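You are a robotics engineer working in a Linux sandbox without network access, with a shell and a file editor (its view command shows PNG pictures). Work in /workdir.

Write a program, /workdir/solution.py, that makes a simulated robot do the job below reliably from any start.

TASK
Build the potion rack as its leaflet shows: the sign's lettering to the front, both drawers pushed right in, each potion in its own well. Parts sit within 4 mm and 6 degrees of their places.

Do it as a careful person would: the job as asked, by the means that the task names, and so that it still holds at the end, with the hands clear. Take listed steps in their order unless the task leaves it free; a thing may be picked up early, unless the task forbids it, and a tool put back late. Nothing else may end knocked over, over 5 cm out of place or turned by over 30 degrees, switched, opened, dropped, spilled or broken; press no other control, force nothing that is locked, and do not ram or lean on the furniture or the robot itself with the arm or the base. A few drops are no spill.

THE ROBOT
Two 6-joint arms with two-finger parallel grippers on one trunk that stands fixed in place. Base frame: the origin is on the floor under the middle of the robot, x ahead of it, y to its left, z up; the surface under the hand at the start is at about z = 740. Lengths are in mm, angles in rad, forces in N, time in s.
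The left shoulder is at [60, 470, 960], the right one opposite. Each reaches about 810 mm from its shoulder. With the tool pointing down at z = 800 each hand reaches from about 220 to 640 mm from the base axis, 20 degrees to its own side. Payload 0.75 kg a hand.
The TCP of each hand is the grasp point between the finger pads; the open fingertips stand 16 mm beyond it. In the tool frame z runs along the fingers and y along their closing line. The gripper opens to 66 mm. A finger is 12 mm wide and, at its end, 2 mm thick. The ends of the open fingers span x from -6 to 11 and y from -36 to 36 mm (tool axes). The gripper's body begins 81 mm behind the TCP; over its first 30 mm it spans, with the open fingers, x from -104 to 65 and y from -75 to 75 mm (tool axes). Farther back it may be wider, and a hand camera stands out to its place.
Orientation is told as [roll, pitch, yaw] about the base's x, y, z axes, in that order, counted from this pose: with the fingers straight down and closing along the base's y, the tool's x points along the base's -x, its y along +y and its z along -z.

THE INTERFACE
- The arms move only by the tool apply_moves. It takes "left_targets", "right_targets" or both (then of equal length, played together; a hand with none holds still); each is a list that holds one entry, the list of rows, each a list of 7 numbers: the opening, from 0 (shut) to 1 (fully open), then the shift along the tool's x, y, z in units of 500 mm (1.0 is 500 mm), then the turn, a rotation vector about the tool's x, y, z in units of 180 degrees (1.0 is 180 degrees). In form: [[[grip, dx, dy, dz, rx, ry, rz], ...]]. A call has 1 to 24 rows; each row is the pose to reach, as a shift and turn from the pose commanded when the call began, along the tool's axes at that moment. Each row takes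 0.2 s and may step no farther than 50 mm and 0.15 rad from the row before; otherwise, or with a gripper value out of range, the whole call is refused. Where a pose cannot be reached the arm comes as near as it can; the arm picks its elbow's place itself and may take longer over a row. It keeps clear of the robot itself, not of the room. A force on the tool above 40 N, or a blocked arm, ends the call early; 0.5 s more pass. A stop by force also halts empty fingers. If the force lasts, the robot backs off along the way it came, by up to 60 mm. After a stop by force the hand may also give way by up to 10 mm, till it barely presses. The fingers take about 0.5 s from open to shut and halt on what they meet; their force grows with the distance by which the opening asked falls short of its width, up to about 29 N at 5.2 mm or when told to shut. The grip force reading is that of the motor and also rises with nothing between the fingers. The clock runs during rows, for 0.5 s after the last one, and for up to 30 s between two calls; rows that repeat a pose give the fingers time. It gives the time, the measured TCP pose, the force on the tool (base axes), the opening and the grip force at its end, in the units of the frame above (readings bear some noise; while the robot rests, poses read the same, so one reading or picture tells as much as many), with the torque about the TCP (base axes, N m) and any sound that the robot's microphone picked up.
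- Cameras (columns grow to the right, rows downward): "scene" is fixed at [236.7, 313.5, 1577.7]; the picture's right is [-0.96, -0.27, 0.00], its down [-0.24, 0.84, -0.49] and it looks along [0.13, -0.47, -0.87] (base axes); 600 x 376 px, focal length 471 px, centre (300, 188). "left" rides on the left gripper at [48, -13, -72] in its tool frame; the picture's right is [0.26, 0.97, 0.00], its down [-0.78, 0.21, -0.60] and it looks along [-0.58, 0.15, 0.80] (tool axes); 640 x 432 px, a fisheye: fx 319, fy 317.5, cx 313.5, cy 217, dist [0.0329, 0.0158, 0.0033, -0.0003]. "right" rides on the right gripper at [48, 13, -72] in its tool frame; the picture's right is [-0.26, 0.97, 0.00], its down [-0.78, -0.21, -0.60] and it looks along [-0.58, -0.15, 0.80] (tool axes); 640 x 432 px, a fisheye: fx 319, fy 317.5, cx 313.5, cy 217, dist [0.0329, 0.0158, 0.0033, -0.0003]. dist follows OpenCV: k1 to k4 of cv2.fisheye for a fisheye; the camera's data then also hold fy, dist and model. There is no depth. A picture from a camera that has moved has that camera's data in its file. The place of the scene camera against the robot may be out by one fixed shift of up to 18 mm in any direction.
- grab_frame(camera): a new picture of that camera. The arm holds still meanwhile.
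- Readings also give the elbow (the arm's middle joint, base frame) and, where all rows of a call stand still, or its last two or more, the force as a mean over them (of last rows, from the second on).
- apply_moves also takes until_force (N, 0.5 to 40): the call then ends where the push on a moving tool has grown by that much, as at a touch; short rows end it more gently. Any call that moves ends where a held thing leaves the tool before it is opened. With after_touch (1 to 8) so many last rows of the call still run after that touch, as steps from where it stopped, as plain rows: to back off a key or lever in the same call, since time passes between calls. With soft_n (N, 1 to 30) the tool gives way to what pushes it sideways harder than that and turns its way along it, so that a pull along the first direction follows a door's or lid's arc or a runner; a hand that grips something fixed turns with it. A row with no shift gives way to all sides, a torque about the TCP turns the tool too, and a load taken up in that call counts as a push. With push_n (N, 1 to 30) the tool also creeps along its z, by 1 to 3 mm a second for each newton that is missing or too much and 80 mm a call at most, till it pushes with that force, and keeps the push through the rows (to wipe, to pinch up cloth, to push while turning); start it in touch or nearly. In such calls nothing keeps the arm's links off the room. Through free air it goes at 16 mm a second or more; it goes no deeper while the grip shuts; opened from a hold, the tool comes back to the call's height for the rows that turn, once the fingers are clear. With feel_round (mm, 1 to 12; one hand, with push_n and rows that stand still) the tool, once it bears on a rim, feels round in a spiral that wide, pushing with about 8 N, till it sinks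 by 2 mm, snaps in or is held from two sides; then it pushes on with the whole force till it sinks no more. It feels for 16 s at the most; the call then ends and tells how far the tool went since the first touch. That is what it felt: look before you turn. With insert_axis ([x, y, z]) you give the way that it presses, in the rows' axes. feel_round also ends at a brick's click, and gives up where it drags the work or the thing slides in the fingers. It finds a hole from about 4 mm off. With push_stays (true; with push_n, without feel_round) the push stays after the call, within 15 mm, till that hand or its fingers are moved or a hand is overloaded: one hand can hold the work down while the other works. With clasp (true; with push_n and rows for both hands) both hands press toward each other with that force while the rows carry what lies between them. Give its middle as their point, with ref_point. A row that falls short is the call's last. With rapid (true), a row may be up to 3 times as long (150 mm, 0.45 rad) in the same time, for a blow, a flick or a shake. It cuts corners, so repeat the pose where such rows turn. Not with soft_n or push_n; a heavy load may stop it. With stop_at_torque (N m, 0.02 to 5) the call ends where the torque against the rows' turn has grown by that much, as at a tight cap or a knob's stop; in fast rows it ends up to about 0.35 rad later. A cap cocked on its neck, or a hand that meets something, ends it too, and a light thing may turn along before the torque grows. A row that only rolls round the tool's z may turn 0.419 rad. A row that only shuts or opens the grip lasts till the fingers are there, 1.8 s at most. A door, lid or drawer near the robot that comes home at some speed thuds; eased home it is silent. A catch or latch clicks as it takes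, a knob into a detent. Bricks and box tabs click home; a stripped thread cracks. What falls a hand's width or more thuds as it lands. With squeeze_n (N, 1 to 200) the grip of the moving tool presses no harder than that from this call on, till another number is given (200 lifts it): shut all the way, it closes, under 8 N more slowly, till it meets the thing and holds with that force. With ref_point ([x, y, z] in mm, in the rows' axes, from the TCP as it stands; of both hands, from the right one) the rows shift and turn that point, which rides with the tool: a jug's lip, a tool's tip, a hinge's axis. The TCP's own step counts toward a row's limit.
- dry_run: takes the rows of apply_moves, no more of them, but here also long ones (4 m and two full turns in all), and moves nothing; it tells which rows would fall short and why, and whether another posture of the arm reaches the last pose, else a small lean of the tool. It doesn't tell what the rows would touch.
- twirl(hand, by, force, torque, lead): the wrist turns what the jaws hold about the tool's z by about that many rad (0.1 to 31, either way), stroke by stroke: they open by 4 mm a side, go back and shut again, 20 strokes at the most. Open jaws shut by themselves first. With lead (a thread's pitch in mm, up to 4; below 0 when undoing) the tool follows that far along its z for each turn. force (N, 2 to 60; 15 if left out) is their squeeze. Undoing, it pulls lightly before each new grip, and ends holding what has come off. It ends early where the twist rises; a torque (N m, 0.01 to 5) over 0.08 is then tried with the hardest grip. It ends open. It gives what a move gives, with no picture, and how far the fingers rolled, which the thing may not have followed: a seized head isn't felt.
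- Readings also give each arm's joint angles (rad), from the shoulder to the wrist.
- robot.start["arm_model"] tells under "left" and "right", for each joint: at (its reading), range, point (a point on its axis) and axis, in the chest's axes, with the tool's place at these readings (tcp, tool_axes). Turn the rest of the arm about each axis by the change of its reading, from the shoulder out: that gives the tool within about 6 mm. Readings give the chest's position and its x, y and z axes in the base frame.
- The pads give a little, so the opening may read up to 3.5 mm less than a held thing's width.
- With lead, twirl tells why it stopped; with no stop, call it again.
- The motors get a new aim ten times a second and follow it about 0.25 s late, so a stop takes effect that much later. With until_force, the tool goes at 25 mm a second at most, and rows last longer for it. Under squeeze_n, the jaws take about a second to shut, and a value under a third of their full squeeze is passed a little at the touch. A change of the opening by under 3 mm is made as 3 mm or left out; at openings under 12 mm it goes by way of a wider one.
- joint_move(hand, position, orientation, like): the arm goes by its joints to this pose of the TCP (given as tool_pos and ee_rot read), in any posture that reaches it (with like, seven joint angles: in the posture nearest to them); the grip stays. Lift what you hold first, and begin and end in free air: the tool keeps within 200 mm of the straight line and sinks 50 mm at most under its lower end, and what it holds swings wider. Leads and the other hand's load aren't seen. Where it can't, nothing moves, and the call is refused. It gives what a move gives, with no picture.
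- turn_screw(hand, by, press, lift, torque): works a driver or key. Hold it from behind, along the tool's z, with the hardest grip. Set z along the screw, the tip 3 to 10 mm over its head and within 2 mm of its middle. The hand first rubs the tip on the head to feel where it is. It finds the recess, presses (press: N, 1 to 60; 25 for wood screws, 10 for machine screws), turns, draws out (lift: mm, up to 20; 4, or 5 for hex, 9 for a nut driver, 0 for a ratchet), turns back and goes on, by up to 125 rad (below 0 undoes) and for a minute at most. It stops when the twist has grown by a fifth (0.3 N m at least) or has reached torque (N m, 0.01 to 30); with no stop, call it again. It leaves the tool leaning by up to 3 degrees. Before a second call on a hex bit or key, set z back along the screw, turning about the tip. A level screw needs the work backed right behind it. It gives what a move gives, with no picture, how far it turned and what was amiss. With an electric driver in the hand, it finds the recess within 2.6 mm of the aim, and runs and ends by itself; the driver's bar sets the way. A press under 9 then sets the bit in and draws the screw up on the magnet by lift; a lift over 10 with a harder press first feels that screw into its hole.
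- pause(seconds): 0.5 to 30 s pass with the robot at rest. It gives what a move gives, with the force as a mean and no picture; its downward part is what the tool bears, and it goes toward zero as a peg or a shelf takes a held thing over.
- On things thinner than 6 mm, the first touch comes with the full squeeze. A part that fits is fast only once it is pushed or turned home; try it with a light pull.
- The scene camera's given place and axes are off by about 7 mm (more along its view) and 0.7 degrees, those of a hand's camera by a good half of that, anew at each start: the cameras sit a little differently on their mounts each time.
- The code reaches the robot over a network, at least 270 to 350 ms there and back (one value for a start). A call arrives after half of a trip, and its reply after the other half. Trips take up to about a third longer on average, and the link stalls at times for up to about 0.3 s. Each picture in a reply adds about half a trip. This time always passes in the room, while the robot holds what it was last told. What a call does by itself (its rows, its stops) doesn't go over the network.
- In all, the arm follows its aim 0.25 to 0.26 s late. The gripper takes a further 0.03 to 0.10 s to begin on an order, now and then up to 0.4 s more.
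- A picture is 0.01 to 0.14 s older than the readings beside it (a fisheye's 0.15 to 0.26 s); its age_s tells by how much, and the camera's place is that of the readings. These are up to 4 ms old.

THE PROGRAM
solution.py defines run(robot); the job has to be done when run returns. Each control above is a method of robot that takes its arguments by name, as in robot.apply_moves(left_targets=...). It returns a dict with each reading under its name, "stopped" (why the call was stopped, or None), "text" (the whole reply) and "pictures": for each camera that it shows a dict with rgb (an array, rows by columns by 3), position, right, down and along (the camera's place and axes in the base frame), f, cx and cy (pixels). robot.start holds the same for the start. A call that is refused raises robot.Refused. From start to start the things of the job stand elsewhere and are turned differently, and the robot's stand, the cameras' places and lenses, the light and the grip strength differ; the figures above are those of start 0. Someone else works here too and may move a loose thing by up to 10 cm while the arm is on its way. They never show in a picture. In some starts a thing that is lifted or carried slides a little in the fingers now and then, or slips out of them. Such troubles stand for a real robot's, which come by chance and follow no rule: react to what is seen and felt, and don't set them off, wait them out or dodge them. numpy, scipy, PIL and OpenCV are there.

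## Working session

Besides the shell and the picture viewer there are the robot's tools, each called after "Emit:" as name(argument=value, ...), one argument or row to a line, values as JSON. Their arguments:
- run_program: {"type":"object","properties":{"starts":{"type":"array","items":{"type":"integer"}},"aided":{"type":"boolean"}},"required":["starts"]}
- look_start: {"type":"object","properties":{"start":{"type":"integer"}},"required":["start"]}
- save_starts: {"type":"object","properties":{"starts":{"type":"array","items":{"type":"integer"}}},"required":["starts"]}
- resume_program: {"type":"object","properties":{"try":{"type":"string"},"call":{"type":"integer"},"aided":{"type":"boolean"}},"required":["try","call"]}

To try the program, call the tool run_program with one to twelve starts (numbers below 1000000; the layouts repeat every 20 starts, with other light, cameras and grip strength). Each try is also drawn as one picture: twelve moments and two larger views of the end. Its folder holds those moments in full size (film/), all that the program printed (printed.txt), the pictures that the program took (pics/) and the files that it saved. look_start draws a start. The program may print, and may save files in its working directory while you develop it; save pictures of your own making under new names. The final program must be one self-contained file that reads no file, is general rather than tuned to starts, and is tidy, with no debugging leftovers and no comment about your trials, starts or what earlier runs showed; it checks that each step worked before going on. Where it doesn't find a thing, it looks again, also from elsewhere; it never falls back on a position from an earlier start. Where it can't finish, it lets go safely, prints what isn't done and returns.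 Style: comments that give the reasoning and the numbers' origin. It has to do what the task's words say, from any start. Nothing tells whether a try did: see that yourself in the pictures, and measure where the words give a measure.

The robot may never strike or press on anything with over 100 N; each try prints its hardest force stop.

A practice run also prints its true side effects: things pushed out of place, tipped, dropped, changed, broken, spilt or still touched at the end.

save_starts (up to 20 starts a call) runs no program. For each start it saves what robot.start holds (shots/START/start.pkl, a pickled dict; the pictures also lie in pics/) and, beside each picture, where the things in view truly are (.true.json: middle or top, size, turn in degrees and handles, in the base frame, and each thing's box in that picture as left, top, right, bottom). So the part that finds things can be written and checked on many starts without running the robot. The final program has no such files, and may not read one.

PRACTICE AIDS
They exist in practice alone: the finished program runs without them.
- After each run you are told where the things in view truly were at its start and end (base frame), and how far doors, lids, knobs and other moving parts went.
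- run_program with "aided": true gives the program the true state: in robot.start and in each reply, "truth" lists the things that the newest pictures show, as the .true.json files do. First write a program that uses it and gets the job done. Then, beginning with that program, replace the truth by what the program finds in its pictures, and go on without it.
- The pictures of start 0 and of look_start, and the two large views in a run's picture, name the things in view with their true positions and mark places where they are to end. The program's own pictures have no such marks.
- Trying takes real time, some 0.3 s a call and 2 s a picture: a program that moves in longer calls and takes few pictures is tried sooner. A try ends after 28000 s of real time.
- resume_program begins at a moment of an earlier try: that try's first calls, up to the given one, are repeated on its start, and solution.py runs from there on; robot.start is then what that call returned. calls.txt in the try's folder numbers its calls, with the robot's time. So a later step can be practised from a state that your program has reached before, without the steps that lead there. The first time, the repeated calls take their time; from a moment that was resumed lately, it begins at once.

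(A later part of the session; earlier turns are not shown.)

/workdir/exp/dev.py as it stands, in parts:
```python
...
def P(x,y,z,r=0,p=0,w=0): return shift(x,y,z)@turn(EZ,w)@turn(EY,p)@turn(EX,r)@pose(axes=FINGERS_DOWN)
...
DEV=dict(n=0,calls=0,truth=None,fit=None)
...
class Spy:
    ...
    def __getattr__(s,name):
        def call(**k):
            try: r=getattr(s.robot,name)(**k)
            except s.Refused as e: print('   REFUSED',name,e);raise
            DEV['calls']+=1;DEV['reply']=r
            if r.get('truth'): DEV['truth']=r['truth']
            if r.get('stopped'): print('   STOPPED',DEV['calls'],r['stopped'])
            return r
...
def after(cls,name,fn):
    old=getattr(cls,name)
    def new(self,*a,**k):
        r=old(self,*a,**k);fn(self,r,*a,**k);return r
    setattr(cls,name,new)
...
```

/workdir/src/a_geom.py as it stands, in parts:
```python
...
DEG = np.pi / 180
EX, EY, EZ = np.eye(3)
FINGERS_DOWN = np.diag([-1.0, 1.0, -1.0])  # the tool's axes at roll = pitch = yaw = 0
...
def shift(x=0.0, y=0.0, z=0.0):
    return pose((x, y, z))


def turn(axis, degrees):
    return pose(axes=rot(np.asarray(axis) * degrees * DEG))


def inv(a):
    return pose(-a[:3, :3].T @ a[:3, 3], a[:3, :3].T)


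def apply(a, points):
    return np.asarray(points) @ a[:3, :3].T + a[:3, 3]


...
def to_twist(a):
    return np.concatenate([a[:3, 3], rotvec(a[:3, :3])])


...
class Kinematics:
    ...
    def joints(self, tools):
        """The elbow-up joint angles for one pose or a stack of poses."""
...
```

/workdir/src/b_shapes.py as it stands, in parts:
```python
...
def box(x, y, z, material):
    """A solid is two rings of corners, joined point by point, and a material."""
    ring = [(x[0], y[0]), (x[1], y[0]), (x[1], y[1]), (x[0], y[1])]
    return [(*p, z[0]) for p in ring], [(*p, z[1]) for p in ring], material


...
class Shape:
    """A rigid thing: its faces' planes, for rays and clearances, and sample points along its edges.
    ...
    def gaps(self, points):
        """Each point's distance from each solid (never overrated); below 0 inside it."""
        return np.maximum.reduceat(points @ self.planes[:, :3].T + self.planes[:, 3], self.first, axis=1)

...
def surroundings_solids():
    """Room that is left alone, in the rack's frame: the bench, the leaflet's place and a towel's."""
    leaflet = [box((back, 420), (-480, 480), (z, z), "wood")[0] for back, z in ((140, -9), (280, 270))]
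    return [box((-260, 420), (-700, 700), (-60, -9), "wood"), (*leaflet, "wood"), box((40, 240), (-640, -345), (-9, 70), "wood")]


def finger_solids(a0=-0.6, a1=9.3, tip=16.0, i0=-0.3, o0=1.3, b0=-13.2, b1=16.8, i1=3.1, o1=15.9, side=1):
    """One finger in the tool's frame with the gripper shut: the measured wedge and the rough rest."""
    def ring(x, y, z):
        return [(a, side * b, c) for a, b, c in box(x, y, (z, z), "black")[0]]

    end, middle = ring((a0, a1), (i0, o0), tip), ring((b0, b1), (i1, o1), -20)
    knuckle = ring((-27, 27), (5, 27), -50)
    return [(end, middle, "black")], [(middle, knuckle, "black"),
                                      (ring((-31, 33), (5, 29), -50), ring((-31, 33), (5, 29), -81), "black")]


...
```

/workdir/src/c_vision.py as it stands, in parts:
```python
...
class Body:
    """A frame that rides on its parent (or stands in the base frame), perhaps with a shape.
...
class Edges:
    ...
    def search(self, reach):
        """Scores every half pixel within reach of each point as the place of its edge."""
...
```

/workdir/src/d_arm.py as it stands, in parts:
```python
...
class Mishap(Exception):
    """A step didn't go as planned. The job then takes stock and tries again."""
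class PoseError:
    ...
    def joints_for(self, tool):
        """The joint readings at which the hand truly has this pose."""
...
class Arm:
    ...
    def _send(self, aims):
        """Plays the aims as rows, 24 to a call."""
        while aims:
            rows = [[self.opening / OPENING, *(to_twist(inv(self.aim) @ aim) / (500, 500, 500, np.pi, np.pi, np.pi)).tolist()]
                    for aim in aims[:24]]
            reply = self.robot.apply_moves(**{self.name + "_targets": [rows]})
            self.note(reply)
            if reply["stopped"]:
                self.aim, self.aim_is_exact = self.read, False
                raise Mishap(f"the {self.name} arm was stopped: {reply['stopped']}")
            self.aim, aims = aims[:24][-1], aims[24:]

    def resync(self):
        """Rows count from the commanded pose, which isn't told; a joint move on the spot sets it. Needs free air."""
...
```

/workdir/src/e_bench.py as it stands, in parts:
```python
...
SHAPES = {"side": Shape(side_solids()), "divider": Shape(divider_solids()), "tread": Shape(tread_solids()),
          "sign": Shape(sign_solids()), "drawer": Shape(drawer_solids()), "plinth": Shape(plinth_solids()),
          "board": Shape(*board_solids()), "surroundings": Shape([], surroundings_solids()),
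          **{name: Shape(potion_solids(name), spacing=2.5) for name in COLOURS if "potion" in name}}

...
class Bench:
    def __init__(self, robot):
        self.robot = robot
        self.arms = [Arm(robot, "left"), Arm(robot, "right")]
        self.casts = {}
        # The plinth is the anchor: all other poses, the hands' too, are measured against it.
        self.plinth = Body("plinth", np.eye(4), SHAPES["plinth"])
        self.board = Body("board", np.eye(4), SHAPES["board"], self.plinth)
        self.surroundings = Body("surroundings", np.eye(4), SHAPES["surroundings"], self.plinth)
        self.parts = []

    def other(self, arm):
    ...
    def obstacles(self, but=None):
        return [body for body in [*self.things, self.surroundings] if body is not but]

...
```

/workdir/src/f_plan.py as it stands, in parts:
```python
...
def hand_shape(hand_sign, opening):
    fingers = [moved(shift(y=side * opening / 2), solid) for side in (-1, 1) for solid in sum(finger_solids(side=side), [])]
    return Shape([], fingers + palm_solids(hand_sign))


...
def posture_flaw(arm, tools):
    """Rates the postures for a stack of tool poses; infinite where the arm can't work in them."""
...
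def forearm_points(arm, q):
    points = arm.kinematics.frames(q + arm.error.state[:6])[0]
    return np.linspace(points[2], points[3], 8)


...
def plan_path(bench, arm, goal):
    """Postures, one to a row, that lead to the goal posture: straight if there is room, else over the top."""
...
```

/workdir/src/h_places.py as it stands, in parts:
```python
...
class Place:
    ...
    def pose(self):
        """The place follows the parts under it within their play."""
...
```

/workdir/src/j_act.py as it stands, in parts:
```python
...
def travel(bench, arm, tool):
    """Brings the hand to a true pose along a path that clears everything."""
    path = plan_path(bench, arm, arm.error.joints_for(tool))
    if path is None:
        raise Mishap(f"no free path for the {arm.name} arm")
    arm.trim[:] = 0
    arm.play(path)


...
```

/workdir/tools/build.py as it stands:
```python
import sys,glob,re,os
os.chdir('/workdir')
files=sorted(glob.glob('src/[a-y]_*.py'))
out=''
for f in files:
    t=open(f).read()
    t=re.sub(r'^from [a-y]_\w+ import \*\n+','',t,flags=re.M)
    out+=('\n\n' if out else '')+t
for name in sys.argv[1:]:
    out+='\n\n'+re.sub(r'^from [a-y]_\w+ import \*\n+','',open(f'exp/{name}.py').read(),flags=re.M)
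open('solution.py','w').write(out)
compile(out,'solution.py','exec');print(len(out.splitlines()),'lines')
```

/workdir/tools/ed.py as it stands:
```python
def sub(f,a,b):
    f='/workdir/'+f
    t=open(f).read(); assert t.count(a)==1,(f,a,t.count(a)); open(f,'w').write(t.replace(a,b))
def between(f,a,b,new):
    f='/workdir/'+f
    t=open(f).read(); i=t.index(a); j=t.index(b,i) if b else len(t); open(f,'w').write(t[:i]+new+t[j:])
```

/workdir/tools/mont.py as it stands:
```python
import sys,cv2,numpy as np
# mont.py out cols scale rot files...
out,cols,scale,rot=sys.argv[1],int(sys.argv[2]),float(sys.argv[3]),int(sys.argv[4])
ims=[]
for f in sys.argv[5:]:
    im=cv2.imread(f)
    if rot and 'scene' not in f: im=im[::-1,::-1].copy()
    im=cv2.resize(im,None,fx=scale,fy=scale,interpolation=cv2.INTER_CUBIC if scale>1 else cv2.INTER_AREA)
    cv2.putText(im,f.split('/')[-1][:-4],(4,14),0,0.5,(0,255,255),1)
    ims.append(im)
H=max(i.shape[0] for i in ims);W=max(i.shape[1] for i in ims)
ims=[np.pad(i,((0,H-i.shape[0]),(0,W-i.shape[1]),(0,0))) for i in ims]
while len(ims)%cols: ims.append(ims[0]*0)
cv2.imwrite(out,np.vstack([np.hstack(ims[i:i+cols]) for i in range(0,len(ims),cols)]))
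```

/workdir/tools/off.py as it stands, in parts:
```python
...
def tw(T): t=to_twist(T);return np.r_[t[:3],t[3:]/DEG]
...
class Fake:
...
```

```bash
cd /workdir; cat > exp/trace.py <<'E'
def _moved(self,r,target,step=20.):
    miss=tw(inv(target)@self.hand.pose)
    print(f'      move{DEV["calls"]} {self.name[0]} miss{miss} F{self.force} w={self.width}')
    if np.linalg.norm(miss[:3])>4: print('        q',self.q/DEG,'dq',(self.error.joints_for(target)-self.q)*1000,'aim-q',(self.kinematics.joints(self.aim)-self.q)*1000,self.heading,[l for l in DEV['reply']['text'].split('\n') if ':' not in l[:25]])
after(Arm,'move',_moved)
after(Arm,'grip',lambda self,r,o:print(f'      grip{DEV["calls"]} {o} w={self.width} F{self.force}'))
E
./py tools/build.py dev trace all1; ./py - <<'E'
from off import *
s=Fake(7).start;print(np.array(s['arm_model']['right']['range'])/DEG)
E
```

```text
1879 lines
[[-175.  175.]
 [-104.   70.]
 [   0.    0.]
 [   2.  178.]
 [-175.  175.]
 [-105.  126.]
 [-175.  175.]]
```

Emit:
resume_program(
  try="014_start7",
  call=177,
  aided=true,
)

```text
start 7: the program ran to its end; ended at 387 s after 40 calls; force stops 0; side effects: none; picture: runs/017_start7/film.png
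truly, at the start (base frame, mm): stepped side middle [518.0, 276.0, 831.0], turned 0.0 degrees; bottle tread middle [378.0, 245.0, 756.0], turned -90.0 degrees; herb drawer middle [422.0, -151.0, 766.0], turned -80.0 degrees; stepped side middle [458.0, 264.0, 831.0], turned -180.0 degrees; bottle tread middle [300.0, 245.0, 756.0], turned -90.0 degrees; herb drawer middle [422.0, -248.0, 766.0], turned -105.0 degrees; drawer divider middle [488.0, 168.0, 773.0], turned -90.0 degrees; potions sign middle [521.0, -202.0, 769.0], turned -90.0 degrees; red potion middle [328.0, -227.0, 774.0], turned -90.0 degrees; yellow potion middle [328.0, -115.0, 774.0], turned -90.0 degrees; blue potion middle [303.0, -283.0, 774.0], turned -90.0 degrees; green potion middle [303.0, -171.0, 774.0], turned -90.0 degrees; potion rack plinth middle [428.0, 20.0, 764.0], turned -90.0 degrees; potion rack board middle [403.0, 20.0, 750.0], turned -90.0 degrees; potion rack leaflet middle [687.0, -77.0, 873.0], turned -84.0 degrees
truly, at the end (base frame, mm): stepped side middle [434.0, 86.0, 837.0], turned -90.0 degrees; bottle tread middle [399.0, 19.0, 812.0], turned -90.0 degrees; herb drawer middle [422.0, -151.0, 766.0], turned -80.0 degrees; stepped side middle [435.0, -46.0, 837.0], turned -89.0 degrees; bottle tread middle [443.0, 20.0, 854.0], turned 91.0 degrees; herb drawer middle [402.0, -14.0, 786.0], turned -89.0 degrees; drawer divider middle [415.0, 20.0, 780.0], turned -90.0 degrees; potions sign middle [478.0, 20.0, 919.0], turned -90.0 degrees; red potion middle [328.0, -227.0, 774.0], turned -90.0 degrees; yellow potion middle [328.0, -115.0, 774.0], turned -90.0 degrees; blue potion middle [303.0, -283.0, 774.0], turned -90.0 degrees; green potion middle [303.0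, -171.0, 774.0], turned -90.0 degrees; potion rack board middle [403.0, 20.0, 750.0], turned -90.0 degrees; potion rack plinth middle [428.0, 20.0, 764.0], turned -90.0 degrees; potion rack leaflet middle [687.0, -77.0, 873.0], turned -84.0 degrees
2 -0.3  0.3]
      move208 r miss[ 5.8 -1.5 -9.9  0.1 -0.2  0.2] F[-2.  -3.8  0.6] w=0.0
        q [ 71.8  40.1  85.6 -41.9  52.1 -83.8] dq [  0.4  20.8   6.8 -18.5 -18.7  21.6] aim-q [ -2.6  17.3  -7.2 -21.5 -24.7  25.1] [-1.  1. -1. -1. -1.  1.] ["right joints allow a turn about the tool's z of: [4.538, -1.571]"]
      move209 r miss[ 6.8 -2.8 -9.3  0.7  0.1  0.5] F[-0.4 -0.1  1.2] w=0.0
        q [ 71.7  40.1  85.8 -42.4  51.4 -83.2] dq [ 1.5 21.1  3.8 -9.3 -6.4 11. ] aim-q [ -0.6  25.9   8.8 -20.6 -20.7  22.8] [-0.8  1.   1.  -1.  -1.   1. ] ["right hand out of reach, approached as far as the arm can: row 1 (row 1: the arm would meet the robot's body; short by 7.0 mm and 0.017 rad)", "right joints allow a turn about the tool's z of: [0.0, -1.571]"]
      move210 r miss[ 6.2 -2.5 -8.4  0.7  0.   0.4] F[-0.5 -1.3  1.8] w=0.0
        q [ 71.7  40.2  85.8 -42.3  51.3 -83.3] dq [  2.2  19.4   3.6 -10.8  -5.3  13.3] aim-q [  2.8  32.4  10.7 -27.2 -23.1  31.1] [-0.  1.  1. -1. -1.  1.] ["right hand out of reach, approached as far as the arm can: row 1 (row 1: the arm would meet the robot's body; short by 4.0 mm and 0.0 rad)", "right joints allow a turn about the tool's z of: [0.0, -1.571]"]
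      move211 r miss[ 6.1 -2.4 -8.2  0.7  0.   0.4] F[-0.1 -1.4  0.7] w=0.0
        q [ 71.7  40.2  85.9 -42.3  51.3 -83.3] dq [  2.3  19.2   3.1 -10.5  -4.7  12.7] aim-q [  6.4  40.5  12.1 -32.8 -25.4  37.9] [ 1.  1.  1. -1. -1.  1.] ["right hand out of reach, approached as far as the arm can: row 1 (row 1: the arm would meet the robot's body; short by 5.0 mm and 0.0 rad)", "right joints allow a turn about the tool's z of: [0.0, -1.571]"]
      move212 r miss[ 6.5 -2.1 -7.4  0.6  0.3  0.1] F[-0.7 -0.5  0.2] w=0.0
        q [ 71.7  40.3  85.9 -42.8  51.3 -83.3] dq [ 2.  17.4  2.6 -2.9 -5.  12.2] aim-q [  7.3  38.9  13.4 -30.9 -28.3  40.7] [ 1.  1.  1. -1. -1.  1.] ["right joints allow a turn about the tool's z of: [0.0, 0.0]"]
      move215 r miss[ 12.   -4.6 -12.1   1.1   0.5   1. ] F[ 0.4  5.2 -1.4] w=0.0
        q [ 70.1  41.2  82.7 -41.6  52.2 -85.5] dq [ 4.8 25.3 11.9 -6.6 -8.4  9.1] aim-q [ 11.3  -6.7  24.1 -34.6 -34.4  37.6] [ 1. -1.  1. -1. -1.  1.] ["right joints allow a turn about the tool's z of: [4.538, -1.571]"]
      grip216 30 w=30.0 F[ 1.   4.1 -1.8]
   look217 r ok=True rack=57,0.69 hand[ 0.6 -0.1 -0.2 -0.1 -0.1  0. ] drawer=76,0.87 at[-25.5 -34.4  19.7  -0.3  -0.6   0.3] err[-0.1 -0.3 -0.3]
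MISHAP the right drawer doesn't sit right
real 41.27479076385498
```

```bash
cd /workdir; cat > exp/probe.py <<'E'
import re
def run(robot):
    b=Bench(robot);a=b.arms[1]
    r=robot.apply_moves(left_targets=[[[1,0,0,0,0,0,0]]]);print(list(r.keys()))
    for k,v in robot.start.items():
        if k not in('pictures','truth','arm_model','text'): print(k,v)
    print({k:v for k,v in robot.start['arm_model'].items() if k not in('left','right')}, list(robot.start['arm_model']['left'].keys()))
    def dry(tools):
        rows=[[0,*(to_twist(inv(a.read)@t)/(500,500,500,np.pi,np.pi,np.pi)).tolist()] for t in tools]
        try: return robot.dry_run(right_targets=[rows])['text']
        except robot.Refused as e: return 'REF '+str(e)
    for y in (-200,0,):
        for x in (0,60,120,160,200,240,280):
            print(x,y,dry([P(x,y,1000),P(x,y,500)])[:330].replace('\n',' | '))
E
./py tools/build.py dev probe
```

```text
1874 lines
```

Emit:
run_program(
  starts=[7],
  aided=true,
)

```text
start 7: the program ran to its end; ended at 5 s after 15 calls; force stops 0; side effects: none; picture: runs/018_start7/film.png
truly, at the start (base frame, mm): stepped side middle [518.0, 276.0, 831.0], turned 0.0 degrees; bottle tread middle [378.0, 245.0, 756.0], turned -90.0 degrees; herb drawer middle [422.0, -151.0, 766.0], turned -80.0 degrees; stepped side middle [458.0, 264.0, 831.0], turned -180.0 degrees; bottle tread middle [300.0, 245.0, 756.0], turned -90.0 degrees; herb drawer middle [422.0, -248.0, 766.0], turned -105.0 degrees; drawer divider middle [488.0, 168.0, 773.0], turned -90.0 degrees; potions sign middle [521.0, -202.0, 769.0], turned -90.0 degrees; red potion middle [328.0, -227.0, 774.0], turned -90.0 degrees; yellow potion middle [328.0, -115.0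, 774.0], turned -90.0 degrees; blue potion middle [303.0, -283.0, 774.0], turned -90.0 degrees; green potion middle [303.0, -171.0, 774.0], turned -90.0 degrees; potion rack plinth middle [428.0, 20.0, 764.0], turned -90.0 degrees; potion rack board middle [403.0, 20.0, 750.0], turned -90.0 degrees; potion rack leaflet middle [687.0, -77.0, 873.0], turned -84.0 degrees
truly, at the end (base frame, mm): stepped side middle [518.0, 276.0, 831.0], turned 0.0 degrees; bottle tread middle [378.0, 245.0, 756.0], turned -90.0 degrees; herb drawer middle [422.0, -151.0, 766.0], turned -80.0 degrees; stepped side middle [458.0, 264.0, 831.0], turned -180.0 degrees; bottle tread middle [300.0, 245.0, 756.0], turned -90.0 degrees; herb drawer middle [422.0, -248.0, 766.0], turned -105.0 degrees; drawer divider middle [488.0, 168.0, 773.0], turned -90.0 degrees; potions sign middle [521.0, -202.0, 769.0], turned -90.0 degrees; red potion middle [328.0, -227.0, 774.0], turned -90.0 degrees; yellow potion middle [328.0, -115.0, 774.0], turned -90.0 degrees; blue potion middle [303.0, -283.0, 774.0], turned -90.0 degrees; green potion middle [303.0, -171.0, 774.0], turned -90.0 degrees; potion rack plinth middle [428.0, 20.0, 764.0], turned -90.0 degrees; potion rack board middle [403.0, 20.0, 750.0], turned -90.0 degrees; potion rack leaflet middle [687.0, -77.0, 873.0], turned -84.0 degrees
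, 960.0]
chest axes [[1.0, 0.0, 0.0], [0.0, 1.0, 0.0], [0.0, 0.0, 1.0]]
{} ['at', 'range', 'point', 'axis', 'slides', 'tcp', 'tool_axes']
0 -200 right hand would fall short: row 2 (row 2: the arm would meet the robot's body; short by 351.0 mm and 0.0 rad; no clear posture reaches the last pose from here)
60 -200 right hand would fall short: row 2 (row 2: the arm would meet the robot's body; short by 349.0 mm and 0.0 rad; no clear posture reaches the last pose from here)
120 -200 right hand would fall short: row 2 (row 2: the arm would meet the robot's body; short by 350.0 mm and 0.0 rad; no clear posture reaches the last pose from here)
160 -200 right hand would fall short: row 2 (row 2: the arm would meet the robot's body; short by 348.0 mm and 0.0 rad; no clear posture reaches the last pose from here)
200 -200 right hand would fall short: row 2 (row 2: the arm would meet the robot's body; short by 288.0 mm and 0.0 rad; no clear posture reaches the last pose from here)
240 -200 right hand would fall short: row 2 (row 2: the arm would meet the robot's body; short by 247.0 mm and 0.0 rad; no clear posture reaches the last pose from here)
280 -200 right hand would fall short: row 2 (row 2: joint 2 at its end (1 is at the shoulder); short by 5.0 mm and 0.0 rad; no clear posture reaches the last pose from here)
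0 0 right hand would fall short: row 2 (row 2: the arm would meet the robot's body; short by 347.0 mm and 0.0 rad; no clear posture reaches the last pose from here)
60 0 right hand would fall short: row 2 (row 2: the arm would meet the robot's body; short by 346.0 mm and 0.0 rad; no clear posture reaches the last pose from here)
120 0 right hand would fall short: row 2 (row 2: the arm would meet the robot's body; short by 345.0 mm and 0.0 rad; no clear posture reaches the last pose from here)
160 0 right hand would fall short: row 2 (row 2: the arm would meet the robot's body; short by 345.0 mm and 0.0 rad; no clear posture reaches the last pose from here)
200 0 right hand would fall short: row 2 (row 2: the arm would meet the robot's body; short by 284.0 mm and 0.0 rad; no clear posture reaches the last pose from here)
240 0 right hand would fall short: row 2 (row 2: the arm would meet the robot's body; short by 243.0 mm and 0.0 rad; no clear posture reaches the last pose from here)
280 0 right hand would fall short: row 2 (row 2: joint 2 at its end (1 is at the shoulder); short by 93.0 mm and 0.0 rad; no clear posture reaches the last pose from here)
```

```bash
cd /workdir; cat runs/018*/printed.txt | cut -c1-420
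```

```text
['stopped', 'text', 'time_s', 'left_tool_pos', 'left_ee_rot', 'left_wrist_force', 'left_mean force', 'left_moment', 'left_width', 'left_finger_force', 'left_joint angles', 'left_elbow', 'right_tool_pos', 'right_ee_rot', 'right_wrist_force', 'right_mean force', 'right_moment', 'right_width', 'right_finger_force', 'right_joint angles', 'right_elbow', "left joints allow a turn about the tool's z of", 'chest position', '
stopped None
time_s 0.0
left_tool_pos [368.1, 324.3, 1079.3]
left_ee_rot [0.007, 0.009, -0.002]
left_wrist_force [-0.5, -0.1, -0.2]
left_moment [-0.01, -0.03, -0.02]
left_width 66.0
left_finger_force 0.1
left_joint angles [0.443, -0.052, 0.0, 1.569, -0.002, 1.637, 0.44]
left_elbow [99.1, 451.0, 1262.9]
right_tool_pos [287.4, -36.6, 997.9]
right_ee_rot [-0.012, 0.005, 0.002]
right_wrist_force [-0.3, -0.9, -0.5]
right_moment [0.01, -0.01, -0.01]
right_width 66.0
right_finger_force 0.1
right_joint angles [1.087, 0.483, 0.0, 1.087, 0.0, 1.585, 1.086]
right_elbow [149.0, -300.0, 1197.8]
chest position [-0.1, -0.0, 960.0]
chest axes [[1.0, 0.0, 0.0], [0.0, 1.0, 0.0], [0.0, 0.0, 1.0]]
{} ['at', 'range', 'point', 'axis', 'slides', 'tcp', 'tool_axes']
0 -200 right hand would fall short: row 2 (row 2: the arm would meet the robot's body; short by 351.0 mm and 0.0 rad; no clear posture reaches the last pose from here)
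60 -200 right hand would fall short: row 2 (row 2: the arm would meet the robot's body; short by 349.0 mm and 0.0 rad; no clear posture reaches the last pose from here)
120 -200 right hand would fall short: row 2 (row 2: the arm would meet the robot's body; short by 350.0 mm and 0.0 rad; no clear posture reaches the last pose from here)
160 -200 right hand would fall short: row 2 (row 2: the arm would meet the robot's body; short by 348.0 mm and 0.0 rad; no clear posture reaches the last pose from here)
200 -200 right hand would fall short: row 2 (row 2: the arm would meet the robot's body; short by 288.0 mm and 0.0 rad; no clear posture reaches the last pose from here)
240 -200 right hand would fall short: row 2 (row 2: the arm would meet the robot's body; short by 247.0 mm and 0.0 rad; no clear posture reaches the last pose from here)
280 -200 right hand would fall short: row 2 (row 2: joint 2 at its end (1 is at the shoulder); short by 5.0 mm and 0.0 rad; no clear posture reaches the last pose from here)
0 0 right hand would fall short: row 2 (row 2: the arm would meet the robot's body; short by 347.0 mm and 0.0 rad; no clear posture reaches the last pose from here)
60 0 right hand would fall short: row 2 (row 2: the arm would meet the robot's body; short by 346.0 mm and 0.0 rad; no clear posture reaches the last pose from here)
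120 0 right hand would fall short: row 2 (row 2: the arm would meet the robot's body; short by 345.0 mm and 0.0 rad; no clear posture reaches the last pose from here)
160 0 right hand would fall short: row 2 (row 2: the arm would meet the robot's body; short by 345.0 mm and 0.0 rad; no clear posture reaches the last pose from here)
200 0 right hand would fall short: row 2 (row 2: the arm would meet the robot's body; short by 284.0 mm and 0.0 rad; no clear posture reaches the last pose from here)
240 0 right hand would fall short: row 2 (row 2: the arm would meet the robot's body; short by 243.0 mm and 0.0 rad; no clear posture reaches the last pose from here)
280 0 right hand would fall short: row 2 (row 2: joint 2 at its end (1 is at the shoulder); short by 93.0 mm and 0.0 rad; no clear posture reaches the last pose from here)
```

```bash
cd /workdir; cat > exp/probe.py <<'E'
import re
def run(robot):
    b=Bench(robot);rng=np.random.default_rng(0)
    stand=Shape([],[box((-400,175),(-800,800),(500,833),'black')])
    for a in b.arms:
      def dry(tools):
        rows=[[0,*(to_twist(inv(a.read)@t)/(500,500,500,np.pi,np.pi,np.pi)).tolist()] for t in tools]
        try: return robot.dry_run(**{a.name+'_targets':[rows]})['text']
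        except robot.Refused as e: return 'REF '+str(e)
      n=0;s=a.kinematics.hand_sign
      while n<(30 if s>0 else 10):
        R=turn(EZ,rng.uniform(-60,60))@turn(EY,-rng.uniform(0,80))@pose(axes=FINGERS_DOWN)@turn(EZ,rng.choice([0,180,90,-90])+rng.uniform(-20,20))
        y,z=rng.uniform(-300,100)*s,rng.uniform(760,830)
        T0,T1=shift(430,y,z)@R,shift(150,y,z)@R
        if posture_flaw(a,np.array([T0,shift(-150)@T0])).max()>20: continue
        n+=1;t=dry([shift(z=100)@T0,T0,T1]);m=re.search(r"row 3: the arm would meet the robot's body; short by ([\d.]+)",t)
        if not m or 'row 2' in t or 'row 1' in t: print('--',t[:150]);continue
        T=shift(float(m[1]))@T1;q=a.kinematics.joints(T)
        sh=hand_shape(s,66);g=stand.gaps(apply(T,sh.wires)).ravel();fa=forearm_points(a,q)
        print(a.name,T[:3,3],T[:3,2],'hand gap %.1f'%g.min(),sh.wires[g.argmin()],'forearm %.0f'%stand.gaps(fa).min())
E
./py tools/build.py dev probe
```

```text
1880 lines
```

Emit:
run_program(
  starts=[7],
  aided=true,
)

```text
start 7: the program ran to its end; ended at 12 s after 40 calls; force stops 0; side effects: none; picture: runs/019_start7/film.png
truly, at the start (base frame, mm): stepped side middle [518.0, 276.0, 831.0], turned 0.0 degrees; bottle tread middle [378.0, 245.0, 756.0], turned -90.0 degrees; herb drawer middle [422.0, -151.0, 766.0], turned -80.0 degrees; stepped side middle [458.0, 264.0, 831.0], turned -180.0 degrees; bottle tread middle [300.0, 245.0, 756.0], turned -90.0 degrees; herb drawer middle [422.0, -248.0, 766.0], turned -105.0 degrees; drawer divider middle [488.0, 168.0, 773.0], turned -90.0 degrees; potions sign middle [521.0, -202.0, 769.0], turned -90.0 degrees; red potion middle [328.0, -227.0, 774.0], turned -90.0 degrees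; yellow potion middle [328.0, -115.0, 774.0], turned -90.0 degrees; blue potion middle [303.0, -283.0, 774.0], turned -90.0 degrees; green potion middle [303.0, -171.0, 774.0], turned -90.0 degrees; potion rack plinth middle [428.0, 20.0, 764.0], turned -90.0 degrees; potion rack board middle [403.0, 20.0, 750.0], turned -90.0 degrees; potion rack leaflet middle [687.0, -77.0, 873.0], turned -84.0 degrees
truly, at the end (base frame, mm): stepped side middle [518.0, 276.0, 831.0], turned 0.0 degrees; bottle tread middle [378.0, 245.0, 756.0], turned -90.0 degrees; herb drawer middle [422.0, -151.0, 766.0], turned -80.0 degrees; stepped side middle [458.0, 264.0, 831.0], turned -180.0 degrees; bottle tread middle [300.0, 245.0, 756.0], turned -90.0 degrees; herb drawer middle [422.0, -248.0, 766.0], turned -105.0 degrees; drawer divider middle [488.0, 168.0, 773.0], turned -90.0 degrees; potions sign middle [521.0, -202.0, 769.0], turned -90.0 degrees; red potion middle [328.0, -227.0, 774.0], turned -90.0 degrees; yellow potion middle [328.0, -115.0, 774.0], turned -90.0 degrees; blue potion middle [303.0, -283.0, 774.0], turned -90.0 degrees; green potion middle [303.0, -171.0, 774.0], turned -90.0 degrees; potion rack plinth middle [428.0, 20.0, 764.0], turned -90.0 degrees; potion rack board middle [403.0, 20.0, 750.0], turned -90.0 degrees; potion rack leaflet middle [687.0, -77.0, 873.0], turned -84.0 degrees
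all short: row 1, 2, 3 (row 1: joint 6 at its end (1 is at the shoulder); short by 125.0 mm and 1.065 rad; no clear posture reaches 
right [ 339.  -271.1  795. ] [ 0.7  0.1 -0.7] hand gap -11.0 [-106.   34. -138.] forearm 95
right [254.   -9.6 766.1] [ 0.2  0.1 -1. ] hand gap -6.5 [ 26. -75. -81.] forearm 127
right [ 204.  -172.8  809.8] [ 0.2 -0.  -1. ] hand gap -1.5 [ 18.8 -51.1 -26. ] forearm 171
right [ 267.  -169.8  829.6] [ 0.6 -0.7 -0.4] hand gap -14.0 [  26.   75. -112.] forearm 75
right [312.   18.7 775.8] [ 0.7  0.5 -0.4] hand gap -17.2 [ -36.   -30.  -171.8] forearm 31
right [ 336.  -137.2  760. ] [ 0.5 -0.2 -0.8] hand gap -3.7 [-106.   34. -138.] forearm 94
-- right hand would fall short: row 1, 2, 3 (row 1: joint 6 at its end (1 is at the shoulder); short by 27.0 mm and 0.227 rad; no clear posture reaches t
-- right hand would fall short: row 1, 2, 3 (row 1: the arm can't take that pose from this posture; short by 60.0 mm and 0.873 rad; no clear posture reac
-- right hand would fall short: row 1, 2, 3 (row 1: joint 6 at its end (1 is at the shoulder); short by 47.0 mm and 0.419 rad; no clear posture reaches t
right [ 214.  -188.   773.3] [ 0.2  0.  -1. ] hand gap -5.1 [ 33.   62.  -56.2] forearm 137
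right [ 239.  -154.9  783.1] [ 0.2 -0.1 -1. ] hand gap -3.9 [-31.   62.  -56.2] forearm 144
right [300.  -13.6 823.1] [ 0.8  0.2 -0.6] hand gap -12.1 [ -36.   75. -112.] forearm 103
right [243.  -66.  793.4] [ 0.3 -0.1 -0.9] hand gap -5.8 [ 33. -62. -50.] forearm 149
right [ 237.  -207.1  812.4] [ 0.4 -0.4 -0.8] hand gap -2.9 [ 66.   0. -70.] forearm 141
-- right hand would fall short: row 1, 2, 3 (row 1: joint 6 at its end (1 is at the shoulder); short by 59.0 mm and 0.908 rad; no clear posture reaches t
right [ 231.  -235.   819.6] [ 0.2 -0.2 -1. ] hand gap 1.9 [ 16.8 -48.9 -20. ] forearm 179
right [211.  -27.7 818.6] [ 0.4  0.3 -0.9] hand gap -3.3 [ 15.6  46.5 -14. ] forearm 156
-- right hand would fall short: row 1, 2, 3 (row 1: joint 6 at its end (1 is at the shoulder); short by 49.0 mm and 0.75 rad; no clear posture reaches th
right [ 220.  -219.1  825.7] [ 0.1  0.1 -1. ] hand gap 0.9 [-11.1  46.5 -14. ] forearm 191
right [220.  -13.4 828.6] [ 0.2  0.2 -1. ] hand gap -0.5 [-11.1  46.5 -14. ] forearm 190
-- right hand would fall short: row 1, 2, 3 (row 1: joint 6 at its end (1 is at the shoulder); short by 56.0 mm and 0.698 rad; no clear posture reaches t
right [271.   11.  771.9] [ 0.5  0.1 -0.9] hand gap -8.9 [ 66.   26.  -92.4] forearm 114
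```

```bash
cd /workdir; cat runs/019*/printed.txt | cut -c1-160
```

```text
-- left hand would fall short: row 1, 2, 3 (row 1: the arm can't take that pose from this posture; short by 67.0 mm and 0.96 rad; no clear posture reache
left [309.  144.4 769.5] [ 0.7  0.3 -0.6] hand gap -1.6 [  26.  -75. -112.] forearm 59
-- left hand would fall short: row 1, 2, 3 (row 1: joint 6 at its end (1 is at the shoulder); short by 84.0 mm and 0.75 rad; no clear posture reaches the
-- left hand would fall short: row 1, 2, 3 (row 1: joint 4 at its end (1 is at the shoulder); short by 29.0 mm and 0.471 rad; no clear posture reaches th
left [240.  276.6 783.5] [ 0.3  0.2 -0.9] hand gap -5.9 [ 66.  -19.5 -70. ] forearm 139
left [231.  180.5 807. ] [ 0.1 -0.1 -1. ] hand gap -1.1 [ 20.9  53.3 -32. ] forearm 172
-- left hand would fall short: row 1, 2, 3 (row 1: joint 4 at its end (1 is at the shoulder); short by 82.0 mm and 0.925 rad; no clear posture reaches th
-- left hand would fall short: row 1, 2, 3 (row 1: the arm would meet the other arm; short by 85.0 mm and 0.663 rad; no clear posture reaches the last po
left [265.  294.1 820.5] [ 0.6 -0.6 -0.5] hand gap -5.2 [  26.   75. -112.] forearm 92
left [236.  283.8 811.2] [ 0.6  0.  -0.8] hand gap -5.7 [ 66. -26. -70.] forearm 141
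right [ 242.  -273.3  784.1] [ 0.1  0.1 -1. ] hand gap -3.9 [ 33. -62. -50.] forearm 150
right [ 349.  -203.3  822.2] [ 1.  -0.1 -0.2] hand gap -5.8 [  32.    30.  -185.1] forearm 33
right [ 226.  -268.5  805.7] [ 0.  0. -1.] hand gap 3.3 [-16.   51.1 -26. ] forearm 172
-- right hand would fall short: row 1, 2, 3 (row 1: joint 6 at its end (1 is at the shoulder); short by 19.0 mm and 0.244 rad; no clear posture reaches t
right [218.   52.  816.9] [ 0.2  0.4 -0.9] hand gap -2.7 [-24.2  57.8 -44. ] forearm 165
-- right hand would fall short: row 1, 2, 3 (row 1: joint 6 at its end (1 is at the shoulder); short by 64.0 mm and 0.611 rad; no clear posture reaches t
right [ 276.  -233.2  787.7] [ 0.6 -0.5 -0.6] hand gap -14.0 [ 66.  26. -98.] forearm 73
-- right hand would fall short: row 1, 2, 3 (row 1: joint 6 at its end (1 is at the shoulder); short by 125.0 mm and 1.065 rad; no clear posture reaches 
right [ 339.  -271.1  795. ] [ 0.7  0.1 -0.7] hand gap -11.0 [-106.   34. -138.] forearm 95
right [254.   -9.6 766.1] [ 0.2  0.1 -1. ] hand gap -6.5 [ 26. -75. -81.] forearm 127
right [ 204.  -172.8  809.8] [ 0.2 -0.  -1. ] hand gap -1.5 [ 18.8 -51.1 -26. ] forearm 171
right [ 267.  -169.8  829.6] [ 0.6 -0.7 -0.4] hand gap -14.0 [  26.   75. -112.] forearm 75
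right [312.   18.7 775.8] [ 0.7  0.5 -0.4] hand gap -17.2 [ -36.   -30.  -171.8] forearm 31
right [ 336.  -137.2  760. ] [ 0.5 -0.2 -0.8] hand gap -3.7 [-106.   34. -138.] forearm 94
-- right hand would fall short: row 1, 2, 3 (row 1: joint 6 at its end (1 is at the shoulder); short by 27.0 mm and 0.227 rad; no clear posture reaches t
-- right hand would fall short: row 1, 2, 3 (row 1: the arm can't take that pose from this posture; short by 60.0 mm and 0.873 rad; no clear posture reac
-- right hand would fall short: row 1, 2, 3 (row 1: joint 6 at its end (1 is at the shoulder); short by 47.0 mm and 0.419 rad; no clear posture reaches t
right [ 214.  -188.   773.3] [ 0.2  0.  -1. ] hand gap -5.1 [ 33.   62.  -56.2] forearm 137
right [ 239.  -154.9  783.1] [ 0.2 -0.1 -1. ] hand gap -3.9 [-31.   62.  -56.2] forearm 144
right [300.  -13.6 823.1] [ 0.8  0.2 -0.6] hand gap -12.1 [ -36.   75. -112.] forearm 103
right [243.  -66.  793.4] [ 0.3 -0.1 -0.9] hand gap -5.8 [ 33. -62. -50.] forearm 149
right [ 237.  -207.1  812.4] [ 0.4 -0.4 -0.8] hand gap -2.9 [ 66.   0. -70.] forearm 141
-- right hand would fall short: row 1, 2, 3 (row 1: joint 6 at its end (1 is at the shoulder); short by 59.0 mm and 0.908 rad; no clear posture reaches t
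right [ 231.  -235.   819.6] [ 0.2 -0.2 -1. ] hand gap 1.9 [ 16.8 -48.9 -20. ] forearm 179
right [211.  -27.7 818.6] [ 0.4  0.3 -0.9] hand gap -3.3 [ 15.6  46.5 -14. ] forearm 156
-- right hand would fall short: row 1, 2, 3 (row 1: joint 6 at its end (1 is at the shoulder); short by 49.0 mm and 0.75 rad; no clear posture reaches th
right [ 220.  -219.1  825.7] [ 0.1  0.1 -1. ] hand gap 0.9 [-11.1  46.5 -14. ] forearm 191
right [220.  -13.4 828.6] [ 0.2  0.2 -1. ] hand gap -0.5 [-11.1  46.5 -14. ] forearm 190
-- right hand would fall short: row 1, 2, 3 (row 1: joint 6 at its end (1 is at the shoulder); short by 56.0 mm and 0.698 rad; no clear posture reaches t
right [271.   11.  771.9] [ 0.5  0.1 -0.9] hand gap -8.9 [ 66.   26.  -92.4] forearm 114
```

```bash
cd /workdir; ./py - <<'E'
from ed import *
sub('src/b_shapes.py','def finger_solids','''def stand_solids():
    """The robot's own stand, from the chest, as dry runs tell it (175 mm ahead, 127 below), with 8 mm to spare."""
    return [box((-400, 183), (-800, 800), (-300, -119), "black")]


def finger_solids''')
sub('src/e_bench.py','''"surroundings": Shape([], surroundings_solids()),''','''"surroundings": Shape([], surroundings_solids()),
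          "stand": Shape([], stand_solids()),''')
sub('src/e_bench.py','''        self.parts = []
''','''        self.stand = Body("stand", shift(*robot.start["chest position"]), SHAPES["stand"])
        self.parts = []
''')
sub('src/e_bench.py','[*self.things, self.surroundings]','[*self.things, self.surroundings, self.stand]')
sub('src/d_arm.py','''            if reply["stopped"]:
                self.aim, self.aim_is_exact = self.read, False
                raise Mishap(f"the {self.name} arm was stopped: {reply['stopped']}")''','''            if reply["stopped"] or "out of reach" in reply["text"]:
                self.aim, self.aim_is_exact = self.read, False
                raise Mishap(f"the {self.name} arm stopped short: {reply['stopped'] or 'out of reach'}")''')
sub('src/j_act.py','''    path = plan_path(''','''    arm.resync()
    path = plan_path(''')
sub('exp/dev.py',"""            if r.get('stopped'):""","""            if 'out of reach' in r.get('text',''): print('   SHORT',[l for l in r['text'].split('\\n') if 'out of reach' in l])
            if r.get('stopped'):""")
E
./py tools/build.py dev trace all1
```

```text
1888 lines
```

Emit:
resume_program(
  try="014_start7",
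  call=177,
  aided=true,
)

```text
start 7: the program ran to its end; ended at 379 s after 31 calls; force stops 0; side effects: none; picture: runs/020_start7/film.png
truly, at the start (base frame, mm): stepped side middle [518.0, 276.0, 831.0], turned 0.0 degrees; bottle tread middle [378.0, 245.0, 756.0], turned -90.0 degrees; herb drawer middle [422.0, -151.0, 766.0], turned -80.0 degrees; stepped side middle [458.0, 264.0, 831.0], turned -180.0 degrees; bottle tread middle [300.0, 245.0, 756.0], turned -90.0 degrees; herb drawer middle [422.0, -248.0, 766.0], turned -105.0 degrees; drawer divider middle [488.0, 168.0, 773.0], turned -90.0 degrees; potions sign middle [521.0, -202.0, 769.0], turned -90.0 degrees; red potion middle [328.0, -227.0, 774.0], turned -90.0 degrees; yellow potion middle [328.0, -115.0, 774.0], turned -90.0 degrees; blue potion middle [303.0, -283.0, 774.0], turned -90.0 degrees; green potion middle [303.0, -171.0, 774.0], turned -90.0 degrees; potion rack plinth middle [428.0, 20.0, 764.0], turned -90.0 degrees; potion rack board middle [403.0, 20.0, 750.0], turned -90.0 degrees; potion rack leaflet middle [687.0, -77.0, 873.0], turned -84.0 degrees
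truly, at the end (base frame, mm): stepped side middle [434.0, 86.0, 837.0], turned -90.0 degrees; bottle tread middle [399.0, 20.0, 812.0], turned -90.0 degrees; herb drawer middle [422.0, -151.0, 766.0], turned -80.0 degrees; stepped side middle [435.0, -46.0, 837.0], turned -90.0 degrees; bottle tread middle [443.0, 20.0, 854.0], turned 90.0 degrees; herb drawer middle [370.0, -14.0, 786.0], turned -89.0 degrees; drawer divider middle [415.0, 20.0, 780.0], turned -91.0 degrees; potions sign middle [479.0, 20.0, 919.0], turned -90.0 degrees; red potion middle [328.0, -227.0, 774.0], turned -90.0 degrees; yellow potion middle [328.0, -115.0, 774.0], turned -90.0 degrees; blue potion middle [303.0, -283.0, 774.0], turned -90.0 degrees; green potion middle [303.0, -171.0, 774.0], turned -90.0 degrees; potion rack board middle [403.0, 20.0, 750.0], turned -90.0 degrees; potion rack plinth middle [428.0, 20.0, 764.0], turned -90.0 degrees; potion rack leaflet middle [687.0, -77.0, 873.0], turned -84.0 degrees
3.7   66.3 -110.1] dq [-2.6 -4.9 -7.2  1.3  7.1 -3.1] aim-q [  0.4 -47.3  -3.2   0.3   1.1  -1.7] [ 1.  -1.   1.  -0.4 -1.   0.4] ["right joints allow a turn about the tool's z of: [4.887, -1.047]"]
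   look188 r ok=True rack=26,0.85 hand[-0.8 -2.2 -2.8  0.1 -0.1  0.2] drawer=111,0.94 w=55.6 at[-112.2  -29.7   20.7   -0.2   -0.    -6.3] err[ 0.3 -0.5  0.7]
      move189 r miss[-0.8  0.2  1.  -0.2 -0.2  0.2] F[-2.9 -3.2  0.4] w=55.6
   look190 r ok=True rack=13,1.00 hand[-0.  -0.   0.2  0.1 -0.5 -0. ] drawer=108,0.94 w=55.6 at[-96.9 -30.9  21.   -0.1   0.8  -6.2] err[ 0.8 -0.8  1. ]
      move191 r miss[ 0.2  0.   1.4 -0.2 -0.2  0.1] F[ 2.2  3.2 -1.9] w=55.6
      move192 r miss[ 0.1  0.3  1.3 -0.2 -0.2  0.1] F[ 2.3  4.9 -1.6] w=55.6
      move193 r miss[ 0.2  0.4  0.9  0.   0.4 -0. ] F[ 1.6  3.2 -1.2] w=55.6
      lean195 cmd[-68.   -2.2   2.5   0.    0.   -6. ] now[-67.   -2.1   3.2   0.2   0.1  -6. ] F[-5.3 -4.6  0. ] depth 1.0
    sweep (array([0., 1., 0.]), 2.5, 5) [-67.   -2.1   3.2   0.2   0.1  -6. ]
      lean196 cmd[-67.   -0.2   2.5   0.    0.   -6. ] now[-66.1  -1.1   3.   -0.    0.2  -6.2] F[-5.5 -4.9  1. ] depth 1.9
      lean197 cmd[-66.1   1.8   2.5   0.    0.   -6. ] now[-61.1  -0.3   4.1   0.2  -0.   -6.4] F[-3.3 -4.3 -0.2] depth 6.9
   look198 r ok=True rack=20,0.98 hand[-0.3  0.3  0.   0.   0.1 -0.1] drawer=103,0.96 w=55.6 at[-83.3 -28.7  24.    0.3   0.   -6.4] err[ 0.2 -0.7  0. ]
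      lean199 cmd[-54.7   1.8   2.5   0.    0.    0. ] now[-49.3  -0.3   3.7   0.2   0.   -0.6] F[-2.  -3.7 -0.1] depth 18.7
      lean200 cmd[-42.   0.   1.   0.   0.   0.] now[-38.1  -1.8   3.2   0.4  -0.2  -0.4] F[-2.6 -2.5  2. ] depth 29.9
   look201 r ok=True rack=21,1.00 hand[ 0.3 -0.3 -0.1 -0.1  0.1 -0. ] drawer=90,0.94 w=55.6 at[-57.1 -34.3  22.8   0.4  -0.1  -0.4] err[ 0.4 -0.4  0.8]
      lean202 cmd[-37.9  -1.6   3.1   0.4  -0.1  -0.4] now[-37.1  -1.5   3.3   0.4  -0.1  -0.3] F[-0.8 -0.6  1. ] depth 30.9
    seating -> True [-37.1  -1.5   3.3   0.4  -0.1  -0.3]
      grip203 66 w=65.5 F[-1.2 -2.   0.3]
      move204 r miss[-0.5 -0.1 -0.8  0.2  0.1 -0.4] F[-0.4 -0.9 -2.6] w=65.5
   look205 r ok=True rack=36,1.00 hand[ 0.5  0.2 -0.4 -0.1 -0.1 -0. ] drawer=87,0.90 at[-57.6 -33.9  20.9   0.7   0.3   0.4] err[-0.  -0.1  0.9]
[205] push_drawer right drawer
   look208 r ok=False rack=0,0.00 hand[ 0.7  3.1 -3.2 -0.7 -0.4 -0. ] drawer=6,0.50 at[-57.6 -33.9  20.9   0.7   0.3   0.4] err[-0.  -0.1  0.9]
MISHAP the drawer isn't where it was
real 36.70242714881897
```

```bash
cd /workdir; grep -v "^      move\|^      grip" runs/020*/printed.txt | cut -c1-190 | tail -n +18 | head -120
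```

```text
      lean202 cmd[-37.9  -1.6   3.1   0.4  -0.1  -0.4] now[-37.1  -1.5   3.3   0.4  -0.1  -0.3] F[-0.8 -0.6  1. ] depth 30.9
    seating -> True [-37.1  -1.5   3.3   0.4  -0.1  -0.3]
   look205 r ok=True rack=36,1.00 hand[ 0.5  0.2 -0.4 -0.1 -0.1 -0. ] drawer=87,0.90 at[-57.6 -33.9  20.9   0.7   0.3   0.4] err[-0.  -0.1  0.9]
[205] push_drawer right drawer
   look208 r ok=False rack=0,0.00 hand[ 0.7  3.1 -3.2 -0.7 -0.4 -0. ] drawer=6,0.50 at[-57.6 -33.9  20.9   0.7   0.3   0.4] err[-0.  -0.1  0.9]
MISHAP the drawer isn't where it was
real 36.70242714881897
```

```bash
cd /workdir; R=runs/020_start7; ./py tools/mont.py tmp/m.png 2 0.66 0 $R/fit0205.jpg $R/fit0208.jpg
```

```text
(no output)
```

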